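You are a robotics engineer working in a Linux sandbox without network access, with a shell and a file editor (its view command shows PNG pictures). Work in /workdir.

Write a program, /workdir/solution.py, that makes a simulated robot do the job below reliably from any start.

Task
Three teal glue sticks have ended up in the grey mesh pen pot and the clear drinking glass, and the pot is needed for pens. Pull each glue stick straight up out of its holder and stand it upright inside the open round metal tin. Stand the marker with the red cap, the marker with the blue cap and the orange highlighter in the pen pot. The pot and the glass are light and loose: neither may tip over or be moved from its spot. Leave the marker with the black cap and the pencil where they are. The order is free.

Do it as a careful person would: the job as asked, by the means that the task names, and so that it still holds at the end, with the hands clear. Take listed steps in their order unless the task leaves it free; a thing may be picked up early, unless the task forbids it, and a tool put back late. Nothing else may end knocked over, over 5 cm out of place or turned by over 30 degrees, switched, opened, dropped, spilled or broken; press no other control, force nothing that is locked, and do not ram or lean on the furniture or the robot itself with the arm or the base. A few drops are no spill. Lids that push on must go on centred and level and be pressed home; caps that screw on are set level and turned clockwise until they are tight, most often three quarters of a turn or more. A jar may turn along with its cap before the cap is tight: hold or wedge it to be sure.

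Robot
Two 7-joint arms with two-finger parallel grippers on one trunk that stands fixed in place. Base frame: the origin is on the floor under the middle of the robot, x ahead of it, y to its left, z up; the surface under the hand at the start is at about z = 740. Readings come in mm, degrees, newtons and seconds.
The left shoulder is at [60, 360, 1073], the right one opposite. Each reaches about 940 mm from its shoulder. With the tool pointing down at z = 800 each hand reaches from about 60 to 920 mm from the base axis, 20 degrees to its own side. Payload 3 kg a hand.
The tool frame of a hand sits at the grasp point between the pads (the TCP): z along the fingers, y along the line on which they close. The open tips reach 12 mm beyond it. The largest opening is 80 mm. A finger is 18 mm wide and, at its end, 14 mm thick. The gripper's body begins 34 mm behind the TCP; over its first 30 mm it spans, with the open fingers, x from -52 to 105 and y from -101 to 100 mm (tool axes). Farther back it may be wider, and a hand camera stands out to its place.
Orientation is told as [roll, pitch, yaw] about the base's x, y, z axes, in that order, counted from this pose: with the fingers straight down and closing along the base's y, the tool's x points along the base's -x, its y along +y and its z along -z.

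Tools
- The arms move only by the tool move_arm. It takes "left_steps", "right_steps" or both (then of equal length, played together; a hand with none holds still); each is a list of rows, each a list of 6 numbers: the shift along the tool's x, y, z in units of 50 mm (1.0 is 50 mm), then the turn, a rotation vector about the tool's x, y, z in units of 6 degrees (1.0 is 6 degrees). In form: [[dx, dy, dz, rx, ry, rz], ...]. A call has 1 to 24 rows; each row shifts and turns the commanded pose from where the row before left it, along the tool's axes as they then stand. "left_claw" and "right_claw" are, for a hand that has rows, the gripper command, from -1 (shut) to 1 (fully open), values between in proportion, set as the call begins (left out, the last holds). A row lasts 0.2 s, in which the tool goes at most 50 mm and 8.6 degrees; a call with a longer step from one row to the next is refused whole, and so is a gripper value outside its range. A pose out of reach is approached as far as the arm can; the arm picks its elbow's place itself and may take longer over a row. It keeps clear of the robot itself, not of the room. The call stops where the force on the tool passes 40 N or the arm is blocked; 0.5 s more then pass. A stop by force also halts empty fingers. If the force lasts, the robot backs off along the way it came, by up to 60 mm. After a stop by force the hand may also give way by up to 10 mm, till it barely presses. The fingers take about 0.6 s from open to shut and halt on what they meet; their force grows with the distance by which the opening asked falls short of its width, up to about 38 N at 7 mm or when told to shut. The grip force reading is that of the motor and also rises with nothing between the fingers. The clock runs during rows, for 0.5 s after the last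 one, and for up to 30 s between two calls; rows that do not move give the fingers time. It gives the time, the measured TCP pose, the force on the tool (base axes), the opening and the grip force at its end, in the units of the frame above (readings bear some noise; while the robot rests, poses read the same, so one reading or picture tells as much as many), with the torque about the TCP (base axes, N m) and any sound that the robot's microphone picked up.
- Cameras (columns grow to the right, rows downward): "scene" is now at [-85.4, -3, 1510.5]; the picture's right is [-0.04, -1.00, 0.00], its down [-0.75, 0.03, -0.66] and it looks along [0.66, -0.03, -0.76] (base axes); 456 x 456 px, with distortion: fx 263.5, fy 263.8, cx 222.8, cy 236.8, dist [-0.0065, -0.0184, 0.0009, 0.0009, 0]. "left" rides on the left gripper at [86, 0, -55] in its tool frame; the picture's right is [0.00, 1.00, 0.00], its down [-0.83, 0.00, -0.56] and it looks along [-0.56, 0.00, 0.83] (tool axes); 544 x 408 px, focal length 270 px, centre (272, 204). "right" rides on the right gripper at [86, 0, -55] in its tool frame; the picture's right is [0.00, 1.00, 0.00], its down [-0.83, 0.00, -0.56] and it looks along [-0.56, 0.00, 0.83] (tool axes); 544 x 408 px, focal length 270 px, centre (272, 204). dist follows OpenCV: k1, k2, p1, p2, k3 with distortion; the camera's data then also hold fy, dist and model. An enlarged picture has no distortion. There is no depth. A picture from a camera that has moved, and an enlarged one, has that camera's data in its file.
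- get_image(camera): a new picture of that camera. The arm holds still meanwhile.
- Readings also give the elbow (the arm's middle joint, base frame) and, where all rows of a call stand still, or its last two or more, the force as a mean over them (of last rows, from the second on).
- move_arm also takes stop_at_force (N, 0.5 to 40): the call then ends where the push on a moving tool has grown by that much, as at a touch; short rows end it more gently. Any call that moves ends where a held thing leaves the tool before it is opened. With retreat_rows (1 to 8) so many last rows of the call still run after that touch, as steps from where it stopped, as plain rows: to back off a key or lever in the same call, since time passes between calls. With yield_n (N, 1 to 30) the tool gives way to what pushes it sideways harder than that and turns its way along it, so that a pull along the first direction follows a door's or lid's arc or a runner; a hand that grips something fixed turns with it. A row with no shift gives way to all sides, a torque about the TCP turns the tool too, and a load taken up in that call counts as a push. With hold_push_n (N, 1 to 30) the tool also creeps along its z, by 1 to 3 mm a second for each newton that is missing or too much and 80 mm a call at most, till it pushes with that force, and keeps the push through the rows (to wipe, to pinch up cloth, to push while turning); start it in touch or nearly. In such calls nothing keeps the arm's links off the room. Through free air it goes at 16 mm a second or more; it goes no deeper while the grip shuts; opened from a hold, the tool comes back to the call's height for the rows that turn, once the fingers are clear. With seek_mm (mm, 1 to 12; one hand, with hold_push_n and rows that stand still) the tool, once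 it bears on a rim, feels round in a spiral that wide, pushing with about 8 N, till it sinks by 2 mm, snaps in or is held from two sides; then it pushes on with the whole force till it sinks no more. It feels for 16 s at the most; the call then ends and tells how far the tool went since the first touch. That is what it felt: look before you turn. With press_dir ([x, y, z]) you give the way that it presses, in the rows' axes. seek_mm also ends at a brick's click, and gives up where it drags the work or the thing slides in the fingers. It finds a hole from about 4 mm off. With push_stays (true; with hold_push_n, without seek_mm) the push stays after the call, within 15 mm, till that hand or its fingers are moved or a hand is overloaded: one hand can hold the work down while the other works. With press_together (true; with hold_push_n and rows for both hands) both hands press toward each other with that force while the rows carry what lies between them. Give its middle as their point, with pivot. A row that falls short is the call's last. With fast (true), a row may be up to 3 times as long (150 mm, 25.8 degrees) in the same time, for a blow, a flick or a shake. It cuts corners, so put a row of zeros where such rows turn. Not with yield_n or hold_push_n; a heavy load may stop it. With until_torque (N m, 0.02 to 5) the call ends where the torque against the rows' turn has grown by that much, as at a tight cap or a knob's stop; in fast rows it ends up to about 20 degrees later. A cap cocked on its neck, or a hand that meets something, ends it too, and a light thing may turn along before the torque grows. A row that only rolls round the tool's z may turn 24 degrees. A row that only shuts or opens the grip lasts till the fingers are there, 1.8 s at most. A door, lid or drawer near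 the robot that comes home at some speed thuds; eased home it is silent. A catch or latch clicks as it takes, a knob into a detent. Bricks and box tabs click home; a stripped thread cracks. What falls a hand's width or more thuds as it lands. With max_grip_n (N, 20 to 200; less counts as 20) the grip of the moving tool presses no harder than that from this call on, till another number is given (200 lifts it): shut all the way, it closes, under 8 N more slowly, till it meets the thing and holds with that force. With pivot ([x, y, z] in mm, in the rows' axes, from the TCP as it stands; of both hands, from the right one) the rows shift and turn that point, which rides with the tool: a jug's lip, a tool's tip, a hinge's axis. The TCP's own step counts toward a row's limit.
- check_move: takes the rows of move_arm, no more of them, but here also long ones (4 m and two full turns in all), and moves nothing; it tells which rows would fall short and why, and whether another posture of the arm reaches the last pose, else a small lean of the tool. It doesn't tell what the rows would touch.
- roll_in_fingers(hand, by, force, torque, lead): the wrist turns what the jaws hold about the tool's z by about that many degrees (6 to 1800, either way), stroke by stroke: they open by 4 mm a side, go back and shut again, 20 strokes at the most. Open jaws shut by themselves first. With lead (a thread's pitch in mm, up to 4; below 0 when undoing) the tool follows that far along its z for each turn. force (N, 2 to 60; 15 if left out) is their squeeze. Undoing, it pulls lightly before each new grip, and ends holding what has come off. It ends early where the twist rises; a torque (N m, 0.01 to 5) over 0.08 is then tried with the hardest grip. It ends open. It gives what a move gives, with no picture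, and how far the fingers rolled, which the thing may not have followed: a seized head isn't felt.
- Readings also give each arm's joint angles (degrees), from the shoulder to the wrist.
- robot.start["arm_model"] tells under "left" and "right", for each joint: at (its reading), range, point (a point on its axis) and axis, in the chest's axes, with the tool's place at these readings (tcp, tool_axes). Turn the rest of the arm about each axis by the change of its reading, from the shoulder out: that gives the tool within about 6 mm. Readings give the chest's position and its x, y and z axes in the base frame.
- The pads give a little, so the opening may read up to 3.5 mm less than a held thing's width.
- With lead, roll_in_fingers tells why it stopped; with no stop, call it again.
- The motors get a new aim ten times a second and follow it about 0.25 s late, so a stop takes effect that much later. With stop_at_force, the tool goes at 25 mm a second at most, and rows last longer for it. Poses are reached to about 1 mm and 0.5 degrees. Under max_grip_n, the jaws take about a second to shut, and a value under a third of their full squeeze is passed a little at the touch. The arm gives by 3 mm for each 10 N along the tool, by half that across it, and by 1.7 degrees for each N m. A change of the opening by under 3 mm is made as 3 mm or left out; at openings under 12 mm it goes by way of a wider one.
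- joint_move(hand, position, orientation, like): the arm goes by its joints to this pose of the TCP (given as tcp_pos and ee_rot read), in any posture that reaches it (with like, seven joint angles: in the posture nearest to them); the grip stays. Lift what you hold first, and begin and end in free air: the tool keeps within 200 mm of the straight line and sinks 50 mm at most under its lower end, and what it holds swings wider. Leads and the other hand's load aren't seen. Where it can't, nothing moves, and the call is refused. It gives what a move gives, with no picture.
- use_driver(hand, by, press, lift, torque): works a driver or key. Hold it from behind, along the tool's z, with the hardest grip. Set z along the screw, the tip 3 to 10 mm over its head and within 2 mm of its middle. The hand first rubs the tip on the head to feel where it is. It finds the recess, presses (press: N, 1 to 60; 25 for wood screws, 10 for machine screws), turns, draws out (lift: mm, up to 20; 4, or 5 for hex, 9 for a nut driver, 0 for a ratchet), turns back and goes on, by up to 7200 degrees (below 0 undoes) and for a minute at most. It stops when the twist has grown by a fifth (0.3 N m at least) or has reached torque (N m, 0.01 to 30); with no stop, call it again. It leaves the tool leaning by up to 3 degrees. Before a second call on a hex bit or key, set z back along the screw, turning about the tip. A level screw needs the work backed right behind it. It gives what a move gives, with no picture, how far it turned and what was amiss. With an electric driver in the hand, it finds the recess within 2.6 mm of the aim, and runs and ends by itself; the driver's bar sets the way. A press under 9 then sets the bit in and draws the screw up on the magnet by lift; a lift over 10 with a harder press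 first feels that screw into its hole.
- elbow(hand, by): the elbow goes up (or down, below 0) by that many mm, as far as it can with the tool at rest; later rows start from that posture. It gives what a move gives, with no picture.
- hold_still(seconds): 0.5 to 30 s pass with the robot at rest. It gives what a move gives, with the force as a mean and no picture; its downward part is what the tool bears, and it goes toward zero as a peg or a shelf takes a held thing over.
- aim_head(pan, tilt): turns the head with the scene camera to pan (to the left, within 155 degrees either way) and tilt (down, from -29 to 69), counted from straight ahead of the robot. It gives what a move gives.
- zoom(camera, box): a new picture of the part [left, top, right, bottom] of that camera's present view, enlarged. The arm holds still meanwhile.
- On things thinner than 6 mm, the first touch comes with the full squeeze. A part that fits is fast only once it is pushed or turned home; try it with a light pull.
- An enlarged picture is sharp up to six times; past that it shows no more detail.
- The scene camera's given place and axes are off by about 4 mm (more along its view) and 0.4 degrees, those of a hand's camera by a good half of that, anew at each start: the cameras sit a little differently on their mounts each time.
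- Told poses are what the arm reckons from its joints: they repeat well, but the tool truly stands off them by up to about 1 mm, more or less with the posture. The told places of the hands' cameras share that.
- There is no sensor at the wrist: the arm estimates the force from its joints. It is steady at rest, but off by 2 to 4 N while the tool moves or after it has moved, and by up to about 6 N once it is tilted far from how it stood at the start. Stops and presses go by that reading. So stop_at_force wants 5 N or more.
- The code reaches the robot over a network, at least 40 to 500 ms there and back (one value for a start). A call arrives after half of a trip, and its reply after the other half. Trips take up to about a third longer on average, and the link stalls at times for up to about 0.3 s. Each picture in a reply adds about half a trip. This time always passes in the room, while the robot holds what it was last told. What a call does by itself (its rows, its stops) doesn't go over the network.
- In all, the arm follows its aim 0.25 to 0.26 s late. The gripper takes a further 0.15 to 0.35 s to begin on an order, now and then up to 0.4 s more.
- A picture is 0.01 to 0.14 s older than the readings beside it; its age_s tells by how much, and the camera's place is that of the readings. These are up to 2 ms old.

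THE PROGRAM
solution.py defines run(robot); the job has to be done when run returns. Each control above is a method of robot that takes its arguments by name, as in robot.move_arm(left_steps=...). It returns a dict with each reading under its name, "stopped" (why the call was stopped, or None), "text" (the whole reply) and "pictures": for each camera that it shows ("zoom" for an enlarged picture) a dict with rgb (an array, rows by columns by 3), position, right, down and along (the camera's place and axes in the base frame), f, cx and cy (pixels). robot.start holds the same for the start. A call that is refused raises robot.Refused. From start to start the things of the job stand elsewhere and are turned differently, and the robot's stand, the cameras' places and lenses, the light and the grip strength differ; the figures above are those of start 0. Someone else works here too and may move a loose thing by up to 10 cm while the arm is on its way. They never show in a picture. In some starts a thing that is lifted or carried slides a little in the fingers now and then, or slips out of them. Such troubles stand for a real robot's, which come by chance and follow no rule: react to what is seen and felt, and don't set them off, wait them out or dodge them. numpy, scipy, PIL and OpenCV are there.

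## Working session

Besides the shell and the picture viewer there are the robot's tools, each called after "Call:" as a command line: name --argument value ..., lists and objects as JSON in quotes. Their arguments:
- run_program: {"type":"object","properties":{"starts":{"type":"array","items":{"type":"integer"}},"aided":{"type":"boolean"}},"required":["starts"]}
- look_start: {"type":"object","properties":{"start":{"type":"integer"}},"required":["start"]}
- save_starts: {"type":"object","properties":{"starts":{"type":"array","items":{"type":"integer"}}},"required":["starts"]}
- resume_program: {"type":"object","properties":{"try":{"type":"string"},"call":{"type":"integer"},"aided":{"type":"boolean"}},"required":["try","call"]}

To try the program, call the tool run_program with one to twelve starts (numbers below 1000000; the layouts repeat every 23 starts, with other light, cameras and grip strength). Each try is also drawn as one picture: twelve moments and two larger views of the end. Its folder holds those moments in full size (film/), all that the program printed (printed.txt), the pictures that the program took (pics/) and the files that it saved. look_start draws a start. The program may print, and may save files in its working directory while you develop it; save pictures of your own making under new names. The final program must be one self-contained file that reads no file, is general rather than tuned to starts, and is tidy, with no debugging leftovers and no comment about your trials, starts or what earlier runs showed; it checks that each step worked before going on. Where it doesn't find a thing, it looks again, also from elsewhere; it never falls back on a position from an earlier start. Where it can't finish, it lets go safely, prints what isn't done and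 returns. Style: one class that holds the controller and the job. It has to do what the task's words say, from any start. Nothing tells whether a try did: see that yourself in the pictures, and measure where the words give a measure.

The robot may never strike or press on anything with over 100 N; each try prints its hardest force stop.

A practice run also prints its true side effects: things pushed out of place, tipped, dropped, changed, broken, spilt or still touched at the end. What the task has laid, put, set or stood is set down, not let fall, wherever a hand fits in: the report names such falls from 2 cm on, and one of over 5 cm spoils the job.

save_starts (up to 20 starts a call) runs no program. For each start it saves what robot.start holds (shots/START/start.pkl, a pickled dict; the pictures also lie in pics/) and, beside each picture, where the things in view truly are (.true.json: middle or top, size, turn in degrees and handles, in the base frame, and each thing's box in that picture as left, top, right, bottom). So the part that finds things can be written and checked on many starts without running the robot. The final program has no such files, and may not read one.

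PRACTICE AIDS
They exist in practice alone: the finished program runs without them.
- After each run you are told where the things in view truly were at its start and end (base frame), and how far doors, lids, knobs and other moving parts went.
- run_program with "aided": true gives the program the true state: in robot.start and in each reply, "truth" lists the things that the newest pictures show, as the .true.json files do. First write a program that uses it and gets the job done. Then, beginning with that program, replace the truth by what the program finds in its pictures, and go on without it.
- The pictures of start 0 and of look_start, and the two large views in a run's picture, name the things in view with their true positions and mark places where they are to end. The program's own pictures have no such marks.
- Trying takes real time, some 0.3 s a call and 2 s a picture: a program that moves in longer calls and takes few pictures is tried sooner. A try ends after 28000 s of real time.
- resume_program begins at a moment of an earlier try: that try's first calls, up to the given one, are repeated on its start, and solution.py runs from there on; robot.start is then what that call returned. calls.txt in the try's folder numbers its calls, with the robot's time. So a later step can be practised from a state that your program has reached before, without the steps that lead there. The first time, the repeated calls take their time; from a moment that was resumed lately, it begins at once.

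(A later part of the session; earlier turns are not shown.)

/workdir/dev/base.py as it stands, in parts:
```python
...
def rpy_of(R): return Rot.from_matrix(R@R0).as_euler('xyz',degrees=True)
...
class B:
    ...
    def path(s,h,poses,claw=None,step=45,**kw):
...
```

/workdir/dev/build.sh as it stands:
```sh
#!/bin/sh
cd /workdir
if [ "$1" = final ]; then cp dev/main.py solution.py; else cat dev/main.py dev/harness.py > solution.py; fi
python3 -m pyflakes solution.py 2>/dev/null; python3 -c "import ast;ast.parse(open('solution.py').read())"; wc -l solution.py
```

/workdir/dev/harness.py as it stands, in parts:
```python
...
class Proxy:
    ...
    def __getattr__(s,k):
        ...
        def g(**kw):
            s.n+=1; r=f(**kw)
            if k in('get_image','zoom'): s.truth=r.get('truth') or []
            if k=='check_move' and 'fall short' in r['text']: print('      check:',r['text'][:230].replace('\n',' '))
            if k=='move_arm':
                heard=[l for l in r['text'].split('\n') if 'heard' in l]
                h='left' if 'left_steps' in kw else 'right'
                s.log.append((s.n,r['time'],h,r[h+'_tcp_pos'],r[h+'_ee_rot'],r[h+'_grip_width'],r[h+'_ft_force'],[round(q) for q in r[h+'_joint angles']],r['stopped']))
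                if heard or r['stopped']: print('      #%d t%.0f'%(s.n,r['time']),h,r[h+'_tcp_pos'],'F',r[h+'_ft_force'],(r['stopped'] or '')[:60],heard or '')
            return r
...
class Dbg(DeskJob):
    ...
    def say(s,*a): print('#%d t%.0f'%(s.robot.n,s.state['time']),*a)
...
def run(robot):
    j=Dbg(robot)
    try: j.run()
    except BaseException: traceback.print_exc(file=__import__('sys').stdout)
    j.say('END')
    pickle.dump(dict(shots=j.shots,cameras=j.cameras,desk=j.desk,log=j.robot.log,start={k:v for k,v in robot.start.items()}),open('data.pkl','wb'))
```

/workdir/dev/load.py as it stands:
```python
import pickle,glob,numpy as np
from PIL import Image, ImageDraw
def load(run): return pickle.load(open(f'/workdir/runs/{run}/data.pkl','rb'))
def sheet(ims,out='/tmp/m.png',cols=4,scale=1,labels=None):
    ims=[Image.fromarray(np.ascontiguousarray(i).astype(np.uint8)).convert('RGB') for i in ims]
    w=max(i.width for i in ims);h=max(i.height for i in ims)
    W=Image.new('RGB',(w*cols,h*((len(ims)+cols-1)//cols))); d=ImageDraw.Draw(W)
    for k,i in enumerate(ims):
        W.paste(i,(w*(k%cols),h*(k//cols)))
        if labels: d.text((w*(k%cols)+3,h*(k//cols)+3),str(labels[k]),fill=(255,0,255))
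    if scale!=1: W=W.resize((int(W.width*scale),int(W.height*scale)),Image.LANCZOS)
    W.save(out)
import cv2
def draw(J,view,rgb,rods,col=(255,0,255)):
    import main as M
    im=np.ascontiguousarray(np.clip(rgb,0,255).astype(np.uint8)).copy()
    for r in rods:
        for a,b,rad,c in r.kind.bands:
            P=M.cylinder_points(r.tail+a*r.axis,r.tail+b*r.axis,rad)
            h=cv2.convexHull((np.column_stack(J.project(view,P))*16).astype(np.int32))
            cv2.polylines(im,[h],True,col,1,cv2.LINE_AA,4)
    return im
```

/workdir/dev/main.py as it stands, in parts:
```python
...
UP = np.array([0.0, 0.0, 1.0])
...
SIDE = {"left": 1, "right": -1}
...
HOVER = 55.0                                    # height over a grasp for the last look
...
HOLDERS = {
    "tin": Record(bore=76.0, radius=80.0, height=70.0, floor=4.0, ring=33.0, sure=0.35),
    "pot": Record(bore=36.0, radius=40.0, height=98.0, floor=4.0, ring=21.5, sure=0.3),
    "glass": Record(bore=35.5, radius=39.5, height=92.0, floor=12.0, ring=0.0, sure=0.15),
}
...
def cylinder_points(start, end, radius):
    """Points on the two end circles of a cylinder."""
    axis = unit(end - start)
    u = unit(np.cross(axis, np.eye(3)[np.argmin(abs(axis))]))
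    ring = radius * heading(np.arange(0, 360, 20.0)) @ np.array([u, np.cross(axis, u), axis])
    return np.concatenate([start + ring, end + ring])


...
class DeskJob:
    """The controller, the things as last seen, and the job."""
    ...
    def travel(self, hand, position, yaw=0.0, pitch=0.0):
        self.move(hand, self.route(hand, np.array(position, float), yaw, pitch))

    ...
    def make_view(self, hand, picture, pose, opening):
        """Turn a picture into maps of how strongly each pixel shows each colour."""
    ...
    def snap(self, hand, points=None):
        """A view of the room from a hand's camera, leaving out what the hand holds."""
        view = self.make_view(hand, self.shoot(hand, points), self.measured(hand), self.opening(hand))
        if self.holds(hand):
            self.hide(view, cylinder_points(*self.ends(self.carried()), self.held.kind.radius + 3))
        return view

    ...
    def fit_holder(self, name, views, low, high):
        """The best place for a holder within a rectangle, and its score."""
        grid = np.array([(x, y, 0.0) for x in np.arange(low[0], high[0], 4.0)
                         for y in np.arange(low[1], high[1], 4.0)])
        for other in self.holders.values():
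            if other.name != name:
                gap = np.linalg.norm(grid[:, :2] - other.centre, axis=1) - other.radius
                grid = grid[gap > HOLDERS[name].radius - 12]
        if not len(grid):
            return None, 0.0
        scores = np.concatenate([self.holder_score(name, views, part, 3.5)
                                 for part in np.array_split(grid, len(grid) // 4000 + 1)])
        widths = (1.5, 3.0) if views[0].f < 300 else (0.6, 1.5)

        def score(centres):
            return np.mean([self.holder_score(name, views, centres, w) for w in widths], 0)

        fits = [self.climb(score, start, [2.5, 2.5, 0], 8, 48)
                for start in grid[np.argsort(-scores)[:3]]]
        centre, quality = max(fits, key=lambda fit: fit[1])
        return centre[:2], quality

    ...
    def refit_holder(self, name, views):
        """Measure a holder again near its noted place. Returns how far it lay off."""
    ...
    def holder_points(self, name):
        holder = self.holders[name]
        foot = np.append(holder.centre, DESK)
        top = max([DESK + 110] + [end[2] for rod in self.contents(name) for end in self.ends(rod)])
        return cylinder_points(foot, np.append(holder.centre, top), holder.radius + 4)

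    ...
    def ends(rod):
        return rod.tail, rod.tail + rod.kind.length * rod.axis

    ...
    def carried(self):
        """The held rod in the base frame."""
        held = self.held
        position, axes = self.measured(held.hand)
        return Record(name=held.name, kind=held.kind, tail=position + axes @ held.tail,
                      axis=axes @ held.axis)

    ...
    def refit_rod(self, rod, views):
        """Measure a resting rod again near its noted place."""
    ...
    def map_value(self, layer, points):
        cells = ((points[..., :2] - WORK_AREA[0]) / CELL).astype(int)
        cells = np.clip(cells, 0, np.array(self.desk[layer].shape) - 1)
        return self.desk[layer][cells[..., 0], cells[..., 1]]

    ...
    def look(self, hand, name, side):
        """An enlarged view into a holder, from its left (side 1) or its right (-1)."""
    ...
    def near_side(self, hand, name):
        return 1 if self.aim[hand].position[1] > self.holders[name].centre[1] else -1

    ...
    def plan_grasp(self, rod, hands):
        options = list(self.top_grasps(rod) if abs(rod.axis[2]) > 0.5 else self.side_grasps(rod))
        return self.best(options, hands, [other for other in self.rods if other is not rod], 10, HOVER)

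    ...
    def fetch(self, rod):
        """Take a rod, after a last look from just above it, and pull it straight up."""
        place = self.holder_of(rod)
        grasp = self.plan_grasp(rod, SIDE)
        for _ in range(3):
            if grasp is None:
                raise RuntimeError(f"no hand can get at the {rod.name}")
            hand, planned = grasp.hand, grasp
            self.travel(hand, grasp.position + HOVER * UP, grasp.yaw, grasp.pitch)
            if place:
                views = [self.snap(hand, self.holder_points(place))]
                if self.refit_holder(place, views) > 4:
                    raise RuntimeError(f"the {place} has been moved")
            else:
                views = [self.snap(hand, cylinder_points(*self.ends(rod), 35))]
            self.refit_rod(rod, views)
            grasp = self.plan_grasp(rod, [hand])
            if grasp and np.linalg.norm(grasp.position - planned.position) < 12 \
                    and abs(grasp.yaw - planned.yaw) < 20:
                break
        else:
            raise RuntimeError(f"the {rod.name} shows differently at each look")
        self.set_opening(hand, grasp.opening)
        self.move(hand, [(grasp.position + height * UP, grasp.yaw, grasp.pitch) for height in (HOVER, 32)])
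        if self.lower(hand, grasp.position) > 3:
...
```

Call:
run_program --starts '[0]' --aided true

```text
start 0: the program ran to its end; ended at 430 s after 274 calls; force stops 0; side effects: none; picture: runs/010_start0/film.png
truly, at the start (base frame, mm): glue stick middle [725.0, -50.0, 792.0], turned -90.0 degrees; tin top [670.0, -223.0, 744.0], turned -158.0 degrees; glue stick middle [755.0, -50.0, 792.0], turned -90.0 degrees; glue stick middle [730.0, -400.0, 800.0], turned -90.0 degrees; marker pen middle [652.0, 79.0, 749.0], turned -124.0 degrees; pen pot middle [740.0, -50.0, 789.0], turned -90.0 degrees; highlighter middle [599.0, 368.0, 748.0], turned 81.0 degrees; marker pen middle [710.0, 292.0, 749.0], turned 7.0 degrees; tumbler middle [730.0, -400.0, 786.0], turned -90.0 degrees; cable tin middle [670.0, -223.0, 775.0], turned -158.0 degrees
truly, at the end (base frame, mm): glue stick middle [703.0, -223.0, 792.0], turned -80.0 degrees; tin top [670.0, -223.0, 744.0], turned -158.0 degrees; glue stick middle [676.0, -254.0, 792.0], turned -80.0 degrees; glue stick middle [676.0, -191.0, 792.0], turned -144.0 degrees; marker pen middle [740.0, -72.0, 811.0], turned 7.0 degrees; pen pot middle [740.0, -50.0, 789.0], turned -90.0 degrees; highlighter middle [761.0, -50.0, 805.0], turned -26.0 degrees; marker pen middle [746.0, -29.0, 811.0], turned -33.0 degrees; tumbler middle [730.0, -400.0, 786.0], turned -90.0 degrees; cable tin middle [670.0, -223.0, 775.0], turned -158.0 degrees
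truly, parts that move: printer power button slides from 0 (shut) to 2 (open) mm: -0 at the start, -0 to -0 on the way, -0 at the end; printer copy button slides from 0 (shut) to 2 (open) mm: -0 at the start, -0 to -0 on the way, -0 at the end; printer scan button slides from 0 (shut) to 2 (open) mm: -0 at the start, -0 to -0 on the way, -0 at the end; printer test button slides from 0 (shut) to 2 (open) mm: -0 at the start, -0 to -0 on the way, -0 at the end; printer stop button slides from 0 (shut) to 2 (open) mm: -0 at the start, -0 to -0 on the way, -0 at the end; printer paper flap turns from 0 (shut) to 90 (open) degrees: 90 at the start, 90 to 90 on the way, 90 at the end; printer tray extension slides from 0 (shut) to 82 (open) mm: 0 at the start, 0 to 0 on the way, 0 at the end
5.0] el90 az0 q0.63 e[0.4, 0.0, 0.0] t90/-26
#209 t320 FETCH red [654.0, 79.0, 749.0] el0 az-125 q0.73 e[2.1, 0.2, -0.3] t0/-124
     plan ('left', [681.7, 119.1, 755.9], 'yaw 55 pitch 30 open 41.4 gap 12.0 cost 1.0') 0.0s
     refit red [653.0, 79.0, 749.0] el0 az-124 q0.79 e[0.6, -0.4, -0.3] t0/-124
     plan ('left', [680.0, 118.7, 755.9], 'yaw 56 pitch 30 open 41.4 gap 12.0 cost 1.0') 0.0s
#218 t334    lowered off [-0.2, -0.2, -0.2] q [-28, 74, 56, 86, -33, 57, 84]
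#220 t339 DELIVER w 15.9
     pot [740.3, -51.3] q0.49 d0.8 e [0.3, -1.3]
     plan ('left', [739.2, -74.5, 859.9], 'yaw 20 pitch -60 open 24.4 gap 5.8 cost 0.8') 0.1s
     held red [746.0, -72.0, 965.0] el-90 az110 fit [-2.1, 1.5, 1.9] q0.50 q0 0.40 -> red [749.0, -71.0, 963.0] el-88 az25 e[3.1, -0.7, 1.4] t91/27
     plan ('left', [737.0, -73.6, 861.5], 'yaw 10 pitch -58 open 24.4 gap 5.8 cost 0.7') 0.1s
     held red [745.0, -73.0, 967.0] el-90 az166 e[-0.6, -2.9, 4.5] t91/27 fit [-0.3, 0.2, 0.0] q0.53 q0 0.53 
      #232 t361 left [737.1, -73.8, 862.9] F [0.8, -2.4, 2.6] stopped in row 8 (left hand): the force on the tool changed  
#232 t361    lowered off [0.1, -0.2, 1.4] q [13, 58, 35, 81, -111, 56, 115]
#234 t365 inspect left pot
     pot [740.0, -50.0] q0.46 d1.3 e [0.0, -0.0]
       ? pot red [741.0, -73.0, 812.0] el-90 az0 q0.54 e[1.1, -1.3, 0.5] t90/7
       ? pot blue[746.0, -30.0, 812.0] el-90 az0 q0.53 e[0.2, -1.1, 0.5] t90/-33
       ? pot high[761.0, -50.0, 805.0] el90 az0 q0.64 e[-0.1, 0.2, 0.0] t90/-26
#239 t374 SURVEY
     weak pot [742.2, -50.8] 0.37
     weak glass [416.1, -476.9] 0.20
#247 t383 inspect right glass
     weak glass [424.4, -479.7] 0.06
Looking again: the glass is not where it was.
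#252 t393 SURVEY
     weak glass [729.7, -400.1] 0.25
#260 t402 inspect right glass
     glass [730.3, -399.7] q0.55 d0.7 e [0.3, 0.3]
#265 t413 inspect right tin
     tin [668.9, -223.0] q0.66 d0.9 e [-1.1, 0.0]
       ? tin glue[676.0, -191.0, 792.0] el90 az0 q0.50 e[0.5, 0.1, 0.5] t0/-144
       ? tin glue[703.0, -223.0, 792.0] el90 az0 q0.56 e[-0.1, 0.3, 0.5] t0/-80
       ? tin glue[676.0, -254.0, 792.0] el90 az0 q0.50 e[0.2, 0.0, 0.5] t0/-80
#269 t418 inspect right pot
     pot [739.5, -48.6] q0.49 d1.9 e [-0.5, 1.4]
       ? pot red [741.0, -73.0, 812.0] el-90 az0 q0.56 e[0.9, -0.6, 0.5] t90/7
       ? pot blue[746.0, -30.0, 812.0] el-90 az0 q0.62 e[-0.2, -0.7, 0.5] t90/-33
       ? pot high[761.0, -50.0, 805.0] el90 az0 q0.56 e[0.1, 0.4, 0.0] t90/-26
Done.
#274 t430 END
```

```bash
cd /workdir; head -120 runs/010_start0/printed.txt | cut -c1-190
```

```text
#1 t2 SURVEY
     weak glass [729.7, -400.2] 0.25
       ? None red [654.0, 80.0, 749.0] el0 az-125 q0.67 e[2.3, 0.5, -0.3] t0/-124
       ? None blue[710.0, 293.0, 749.0] el0 az7 q0.73 e[0.4, 0.7, -0.3] t0/7
       ? None high[600.0, 368.0, 748.0] el0 az81 q0.81 e[0.7, -0.1, 0.3] t0/81
#9 t9 inspect right glass
     glass [730.3, -399.8] q0.58 d0.7 e [0.3, 0.2]
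       ? glass glue[730.0, -400.0, 800.0] el90 az0 q0.66 e[0.4, 0.2, 0.5] t0/-90
#14 t22 inspect right tin
     tin [668.9, -223.1] q0.68 d0.6 e [-1.1, -0.1]
#18 t26 inspect right pot
     pot [740.2, -50.4] q0.66 d1.1 e [0.2, -0.4]
       ? pot glue[755.0, -49.0, 792.0] el90 az0 q0.66 e[0.2, 0.8, 0.5] t0/-90
       ? pot glue[726.0, -50.0, 793.0] el88 az146 q0.67 e[1.5, -0.2, 0.9] t0/-90
#22 t30 FETCH glue[726.0, -50.0, 793.0] el88 az146 q0.67 e[1.5, -0.2, 0.9] t0/-90
     plan ('right', [730.2, -49.4, 834.4], 'yaw 0 pitch 0 open 29.0 gap 0.9 cost 2.4') 0.6s
     pot [740.2, -49.7] q0.75 d0.6 e [0.2, 0.3]
     refit glue[727.0, -49.0, 792.0] el90 az0 q0.50 e[2.3, 0.6, 0.5] t0/-90
     plan ('right', [732.3, -49.4, 834.0], 'yaw 0 pitch 0 open 29.0 gap 2.2 cost 2.4') 0.3s
#33 t44    lowered off [-0.5, 0.1, 0.1] q [20, 51, 6, 77, -6, 53, 28]
#35 t48 DELIVER w 24.0
     tin [668.8, -222.2] q0.58 d1.0 e [-1.2, 0.8]
     plan ('right', [706.3, -221.4, 834.2], 'yaw 10 pitch -0 open 31.6 gap 23.2 cost -0.7') 0.3s
     held glue[701.0, -222.0, 918.0] el90 az-170 fit [1.5, -4.0, 0.0] q0.41 q0 0.30 -> glue[700.0, -223.0, 914.0] el89 az10 e[1.2, 0.3, -3.5] t0/-80
     plan ('right', [706.2, -221.4, 838.2], 'yaw 10 pitch -2 open 31.6 gap 25.5 cost -0.7') 0.3s
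     held glue[701.0, -223.0, 919.0] el90 az88 e[2.1, 0.4, 0.9] t0/-80 fit [-1.3, 0.1, 0.0] q0.43 q0 0.43 
#50 t68    lowered off [1.1, 0.4, -3.8] q [8, 37, 4, 102, -4, 40, 5]
#52 t72 inspect right tin
     tin [669.1, -222.8] q0.65 d0.7 e [-0.9, 0.2]
       ? tin glue[702.0, -223.0, 792.0] el90 az0 q0.54 e[-0.7, 0.4, 0.5] t0/-80
#56 t76 FETCH glue[755.0, -49.0, 792.0] el90 az0 q0.66 e[0.2, 1.4, 0.5] t0/-90
     plan ('right', [750.2, -48.6, 834.0], 'yaw 0 pitch 0 open 29.0 gap 0.8 cost 2.8') 0.4s
     pot [740.1, -50.3] q0.67 d0.5 e [0.1, -0.3]
     refit glue[756.0, -49.0, 792.0] el90 az0 q0.84 e[0.7, 0.6, 0.5] t0/-90
     plan ('right', [750.7, -49.4, 834.0], 'yaw -0 pitch 0 open 29.0 gap 0.7 cost 2.8') 0.3s
#68 t91    lowered off [-0.4, 0.1, 0.2] q [21, 55, 4, 70, -4, 56, 26]
#70 t95 DELIVER w 24.3
     tin [668.7, -222.2] q0.59 d0.7 e [-1.3, 0.8]
     plan ('right', [671.9, -255.0, 834.3], 'yaw 10 pitch 0 open 31.6 gap 14.1 cost 0.3') 0.2s
     held glue[677.0, -254.0, 918.0] el90 az-17 fit [1.1, -4.0, -4.5] q0.34 q0 0.29 
      #77 t108 right [671.7, -254.5, 834.2] F [-1.1, -0.2, 3.4] stopped in row 8 (right hand): the force on the tool changed 
#77 t108    lowered off [-0.2, 0.5, -0.1] q [8, 32, 2, 111, -2, 37, 1]
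#79 t112 inspect right tin
     tin [669.1, -222.8] q0.65 d0.7 e [-0.9, 0.2]
       ? tin glue[702.0, -223.0, 792.0] el90 az0 q0.52 e[-0.7, 0.4, 0.5] t0/-80
       ? tin glue[676.0, -254.0, 792.0] el90 az0 q0.49 e[0.2, 0.2, 0.5] t0/-80
#83 t115 FETCH glue[730.0, -400.0, 800.0] el90 az0 q0.66 e[0.4, 0.2, 0.5] t0/-90
     plan ('right', [730.4, -399.8, 835.0], 'yaw 0 pitch 0 open 34.6 gap 2.8 cost 0.7') 0.3s
     glass [728.3, -399.9] q0.53 d2.0 e [-1.7, 0.1]
     refit glue[731.0, -400.0, 800.0] el90 az0 q0.67 e[0.9, 0.4, 0.5] t0/-90
     plan ('right', [728.4, -399.6, 835.0], 'yaw 0 pitch 0 open 34.6 gap 2.5 cost 1.0') 0.3s
#96 t132    lowered off [-0.6, -0.2, 0.2] q [-2, 38, -1, 99, 1, 43, -4]
      #98 t135 right [727.8, -400.1, 902.3] F [-1.5, -0.6, 0.2] stopped in row 5 (right hand): the held thing left the tool; 
Looking again: the glue stick left the fingers.
#99 t136 SURVEY
     weak glass [729.5, -400.1] 0.34
       ? None red [654.0, 79.0, 749.0] el0 az-125 q0.73 e[2.1, 0.2, -0.3] t0/-124
       ? None blue[710.0, 293.0, 749.0] el0 az6 q0.76 e[0.2, 1.1, -0.3] t0/7
       ? None high[600.0, 368.0, 748.0] el0 az81 q0.84 e[0.6, 0.0, 0.3] t0/81
#107 t147 inspect right glass
     glass [730.4, -400.0] q0.55 d0.9 e [0.4, 0.0]
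       ? glass glue[730.0, -398.0, 800.0] el90 az0 q0.65 e[0.6, 0.0, 0.5] t0/-94
#112 t159 inspect right tin
     tin [668.9, -222.8] q0.68 d3.3 e [-1.1, 0.2]
       ? tin glue[703.0, -223.0, 792.0] el90 az0 q0.53 e[-0.2, 0.4, 0.5] t0/-80
       ? tin glue[676.0, -254.0, 792.0] el90 az0 q0.50 e[-0.1, 0.1, 0.5] t0/-80
#116 t164 inspect right pot
     pot [740.2, -50.6] q0.67 d0.6 e [0.2, -0.6]
#120 t168 FETCH glue[730.0, -398.0, 800.0] el90 az0 q0.65 e[0.6, 0.0, 0.5] t0/-94
     plan ('right', [729.6, -398.0, 835.0], 'yaw -0 pitch 0 open 29.0 gap 2.2 cost 0.7') 0.3s
     glass [728.5, -399.9] q0.50 d1.9 e [-1.5, 0.1]
     refit glue[730.0, -398.0, 800.0] el90 az0 q0.66 e[1.3, 0.5, 0.5] t0/-94
     plan ('right', [730.3, -397.5, 835.0], 'yaw 0 pitch 0 open 29.0 gap 2.2 cost 0.7') 0.3s
#129 t180    lowered off [0.1, 0.3, 0.0] q [-3, 39, 0, 98, 0, 43, -3]
#131 t184 DELIVER w 24.0
     tin [668.8, -222.9] q0.54 d0.1 e [-1.2, 0.1]
     plan ('right', [677.4, -191.0, 827.0], 'yaw -50 pitch 0 open 31.6 gap 14.6 cost 0.6') 0.2s
     held glue[677.0, -190.0, 919.0] el90 az-5 fit [1.4, -2.7, 0.0] q0.31 q0 0.27 
      #140 t200 right [677.4, -191.5, 827.0] F [-2.5, -0.2, 3.5] stopped in row 8 (right hand): the force on the tool changed 
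#140 t200    lowered off [-0.0, -0.5, -0.0] q [16, 35, -1, 106, 1, 39, 64]
#142 t204 inspect right tin
     tin [669.1, -223.1] q0.63 d0.4 e [-0.9, -0.1]
       ? tin glue[676.0, -191.0, 792.0] el90 az0 q0.50 e[0.3, -0.1, 0.5] t0/-144
       ? tin glue[702.0, -223.0, 792.0] el90 az0 q0.55 e[-0.7, 0.2, 0.5] t0/-80
       ? tin glue[676.0, -254.0, 792.0] el90 az0 q0.50 e[0.1, -0.1, 0.5] t0/-80
#146 t208 FETCH high[600.0, 368.0, 748.0] el0 az81 q0.84 e[0.6, 0.0, 0.3] t0/81
     plan ('left', [607.7, 418.4, 755.9], 'yaw 81 pitch 30 open 40.6 gap 12.0 cost 0.9') 0.0s
     refit high[599.0, 368.0, 748.0] el0 az81 q0.86 e[-0.2, -0.2, 0.3] t0/81
     plan ('left', [606.8, 418.2, 755.9], 'yaw 81 pitch 30 open 40.6 gap 12.0 cost 0.9') 0.0s
#158 t226    lowered off [-0.4, 0.1, -0.3] q [-12, 38, 0, 114, 40, 47, 37]
#160 t232 DELIVER w 15.9
     pot [740.4, -50.5] q0.68 d0.2 e [0.4, -0.5]
     plan ('left', [754.3, -53.5, 856.0], 'yaw -20 pitch -60 open 23.6 gap 6.2 cost -0.1') 0.2s
     held high[760.0, -55.0, 930.0] el90 az123 fit [-5.5, -1.4, -0.0] q0.65 q0 0.45 -> high[765.0, -56.0, 930.0] el84 az159 e[1.0, -0.4, -1.3] t94/158
     plan ('left', [755.7, -46.9, 857.7], 'yaw -30 pitch -55 open 23.6 gap 6.2 cost -0.2') 0.2s
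     held high[761.0, -50.0, 930.0] el90 az111 e[-3.1, 5.7, -0.6] t94/158 fit [0.2, 0.1, 0.0] q0.66 q0 0.66 
      #172 t255 left [756.1, -46.9, 856.6] F [-0.7, -1.4, 3.6] stopped in row 10 (left hand): the force on the tool changed 
#172 t255    lowered off [0.4, -0.0, -1.1] q [50, 64, -39, 82, -46, -28, 72]
#174 t258 inspect left pot
     pot [740.0, -50.3] q0.60 d0.3 e [0.0, -0.3]
       ? pot high[760.0, -50.0, 805.0] el90 az0 q0.79 e[0.1, 0.2, 0.0] t90/-25
#178 t263 FETCH blue[710.0, 293.0, 749.0] el0 az6 q0.76 e[0.2, 1.1, -0.3] t0/7
     plan ('left', [662.0, 287.8, 755.9], 'yaw -174 pitch 30 open 41.4 gap 12.0 cost 1.2') 0.0s
     refit blue[710.0, 293.0, 749.0] el0 az7 q0.77 e[-0.1, 0.6, -0.3] t0/7
     plan ('left', [661.7, 287.1, 755.9], 'yaw -173 pitch 30 open 41.4 gap 12.0 cost 1.2') 0.0s
#188 t280    lowered off [-0.3, -0.1, 0.2] q [-34, 49, 37, 115, -113, 25, -80]
#190 t286 DELIVER w 15.9
     pot [740.3, -50.8] q0.59 d0.6 e [0.3, -0.8]
     plan ('left', [739.4, -26.3, 860.2], 'yaw -30 pitch -60 open 24.4 gap 5.8 cost 0.4') 0.1s
     held blue[747.0, -31.0, 952.0] el-90 az105 fit [-2.0, -0.8, 1.1] q0.48 q0 0.43 
      #203 t312 left [739.7, -26.4, 860.7] F [0.1, 0.0, 2.4] stopped in row 8 (left hand): the force on the tool changed  
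#203 t312    lowered off [0.3, -0.1, 0.5] q [-17, 70, 56, 87, -148, 23, 97]
#205 t316 inspect left pot
     pot [739.8, -50.7] q0.55 d0.5 e [-0.2, -0.7]
       ? pot blue[746.0, -30.0, 812.0] el-90 az0 q0.55 e[-0.1, -1.0, 0.5] t90/-32
       ? pot high[761.0, -50.0, 805.0] el90 az0 q0.63 e[0.4, 0.0, 0.0] t90/-26
#209 t320 FETCH red [654.0, 79.0, 749.0] el0 az-125 q0.73 e[2.1, 0.2, -0.3] t0/-124
     plan ('left', [681.7, 119.1, 755.9], 'yaw 55 pitch 30 open 41.4 gap 12.0 cost 1.0') 0.0s
     refit red [653.0, 79.0, 749.0] el0 az-124 q0.79 e[0.6, -0.4, -0.3] t0/-124
     plan ('left', [680.0, 118.7, 755.9], 'yaw 56 pitch 30 open 41.4 gap 12.0 cost 1.0') 0.0s
```

View /workdir/runs/010_start0/film.png

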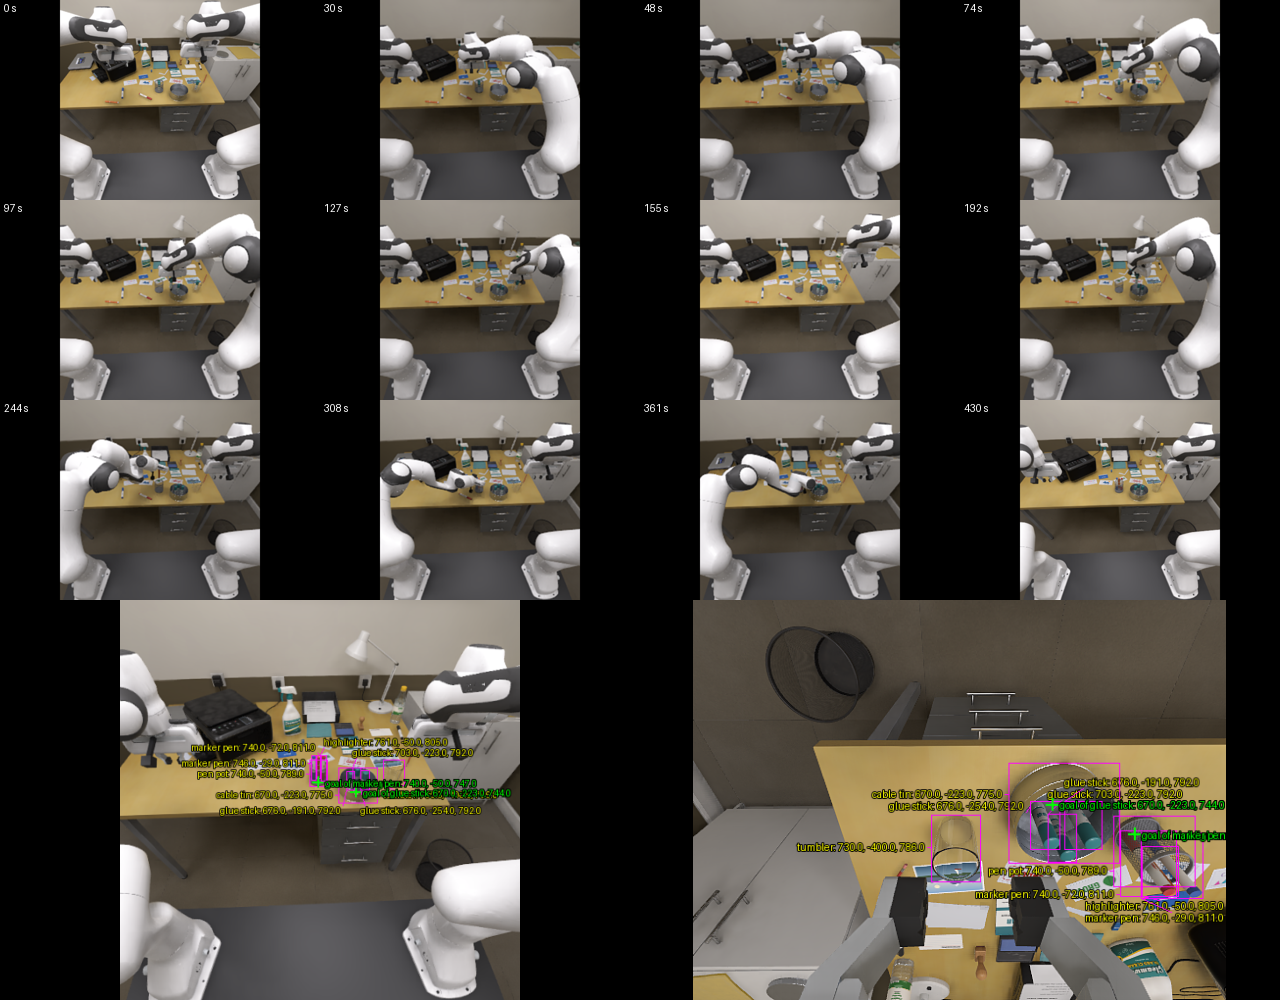

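```bash
cd /workdir/dev; cat >> load.py <<'E'
def job(run):
    import main as M
    from types import SimpleNamespace as NS
    D=load(run); J=M.DeskJob(NS(start=D['start'])); J.cameras=D['cameras']; J.desk=D['desk']; return J,D
def restore(J,d):
    import copy, main as M
    from base import rpy_of
    J.held,J.rods,J.holders=copy.deepcopy((d['held'],d['rods'],d['holders']))
    h=d['hand']; J.state=dict(J.state); J.state[h+'_tcp_pos']=d['pose'][0]; J.state[h+'_ee_rot']=rpy_of(d['pose'][1]); J.state[h+'_grip_width']=d['w']
    J.shoot=lambda *a:d['pic']
def view(J,d):
    restore(J,d); return J.snap(d['hand'])
E
cat > /tmp/v.py <<'E'
import sys; sys.path.insert(0,'/workdir/dev')
from load import *
J,D=job('010_start0'); ims=[];L=[]
for d in D['shots']:
    if d['tag']=='held':
        restore(J,d); v=J.make_view(d['hand'],d['pic'],d['pose'],d['w'])
        if d['n'] in (40,41,42,43,44,45,46) or len(ims)<40:
            ims.append(draw(J,v,d['pic']['rgb'],[J.carried()])); L.append(d['n'])
            ims.append(np.dstack([v.maps['white'],v.maps[J.held.kind.colour],1-v.seen])*255); L.append('')
k=[0,1,4,5,8,9,12,13,14,15]
sheet([ims[i] for i in k],cols=4,scale=.7,labels=[L[i] for i in k])
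E
python3 /tmp/v.py
```

```text
(no output)
```

View /tmp/m.png

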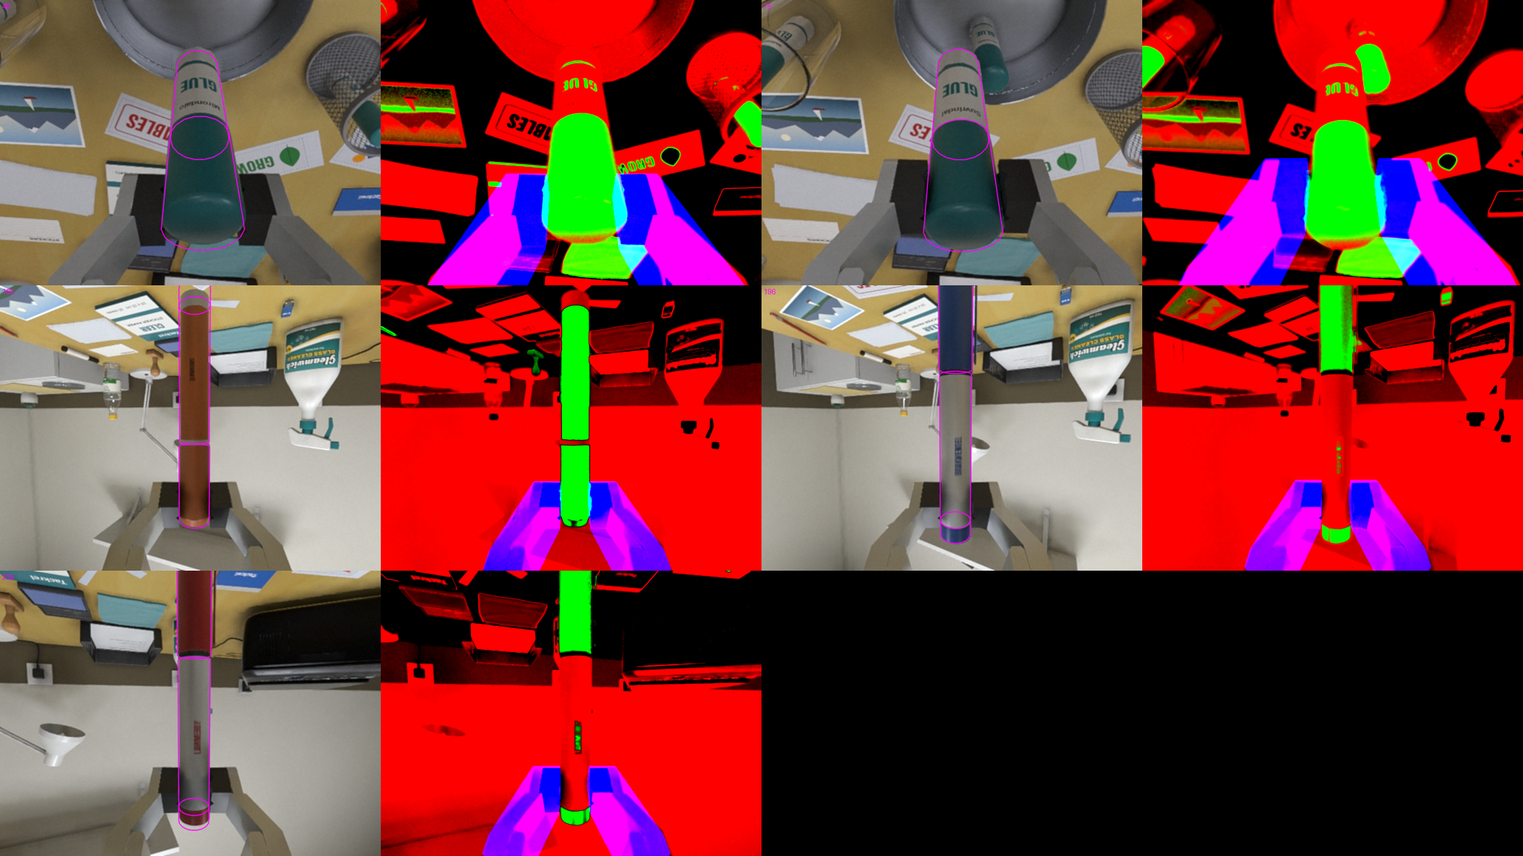

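```bash
cd /workdir/dev; python3 - <<'E'
s=open('main.py').read()
s=s.replace('''        for other in self.holders.values():
            if other.name != name:''','''        grid = grid[self.map_value("edge", grid) > HOLDERS[name].radius - 20]
        for other in self.holders.values():
            if other.name != name:''')
s=s.replace('''        grasp = self.plan_grasp(rod, SIDE)
        for _ in range(3):
            if grasp is None:
                raise RuntimeError(f"no hand can get at the {rod.name}")
            hand, planned = grasp.hand, grasp
            self.travel(hand, grasp.position + HOVER * UP, grasp.yaw, grasp.pitch)
            if place:
                views = [self.snap(hand, self.holder_points(place))]
                if self.refit_holder(place, views) > 4:
                    raise RuntimeError(f"the {place} has been moved")
            else:
                views = [self.snap(hand, cylinder_points(*self.ends(rod), 35))]
            self.refit_rod(rod, views)
''','''        grasp = self.plan_grasp(rod, SIDE)
        if grasp is None:
            raise RuntimeError(f"no hand can get at the {rod.name}")
        hand = grasp.hand
        aside = [self.look(hand, place, self.near_side(hand, place))] if place else []
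        for _ in range(3):
            planned = grasp
            self.travel(hand, grasp.position + HOVER * UP, grasp.yaw, grasp.pitch)
            view = self.snap(hand, self.holder_points(place) if place else cylinder_points(*self.ends(rod), 35))
            if place and self.refit_holder(place, [view]) > 5:
                raise RuntimeError(f"the {place} has been moved")
            self.refit_rod(rod, [view] + aside)
''')
s=s.replace('''            if grasp and np.linalg.norm(grasp.position - planned.position) < 12 \\
                    and abs(grasp.yaw - planned.yaw) < 20:
''','''            if grasp is None:
                raise RuntimeError(f"the {hand} hand cannot get at the {rod.name}")
            if np.linalg.norm(grasp.position - planned.position) < 12 and abs(grasp.yaw - planned.yaw) < 20:
''')
open('main.py','w').write(s)
h=open('harness.py').read()
h=h.replace("r['stopped']))","r['stopped'],r[h+'_elbow']))")
h=h.replace("j.say('END')","j.say('END','lowest elbow',min((l[9] for l in j.robot.log),key=lambda e:e[2]))")
h=h.replace("    pickle.dump(","    print('\\n'*3+'.'*1500)\n    pickle.dump(")
open('harness.py','w').write(h)
E
sed -i "s/    print('\\\\n'\*3+'.'\*1500)//" harness.py; tail -8 harness.py; ./build.sh
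```

```text
        r=super().lower(hand,position,beyond); s.say('   lowered off',_r(s.measured(hand)[0]-position),'q',[round(q) for q in s.state[hand+'_joint angles']]); return r
def run(robot):
    j=Dbg(robot)
    try: j.run()
    except BaseException: traceback.print_exc(file=__import__('sys').stdout)
    j.say('END','lowest elbow',min((l[9] for l in j.robot.log),key=lambda e:e[2]))

    pickle.dump(dict(shots=j.shots,cameras=j.cameras,desk=j.desk,log=j.robot.log,start={k:v for k,v in robot.start.items()}),open('data.pkl','wb'))
1164 solution.py
```

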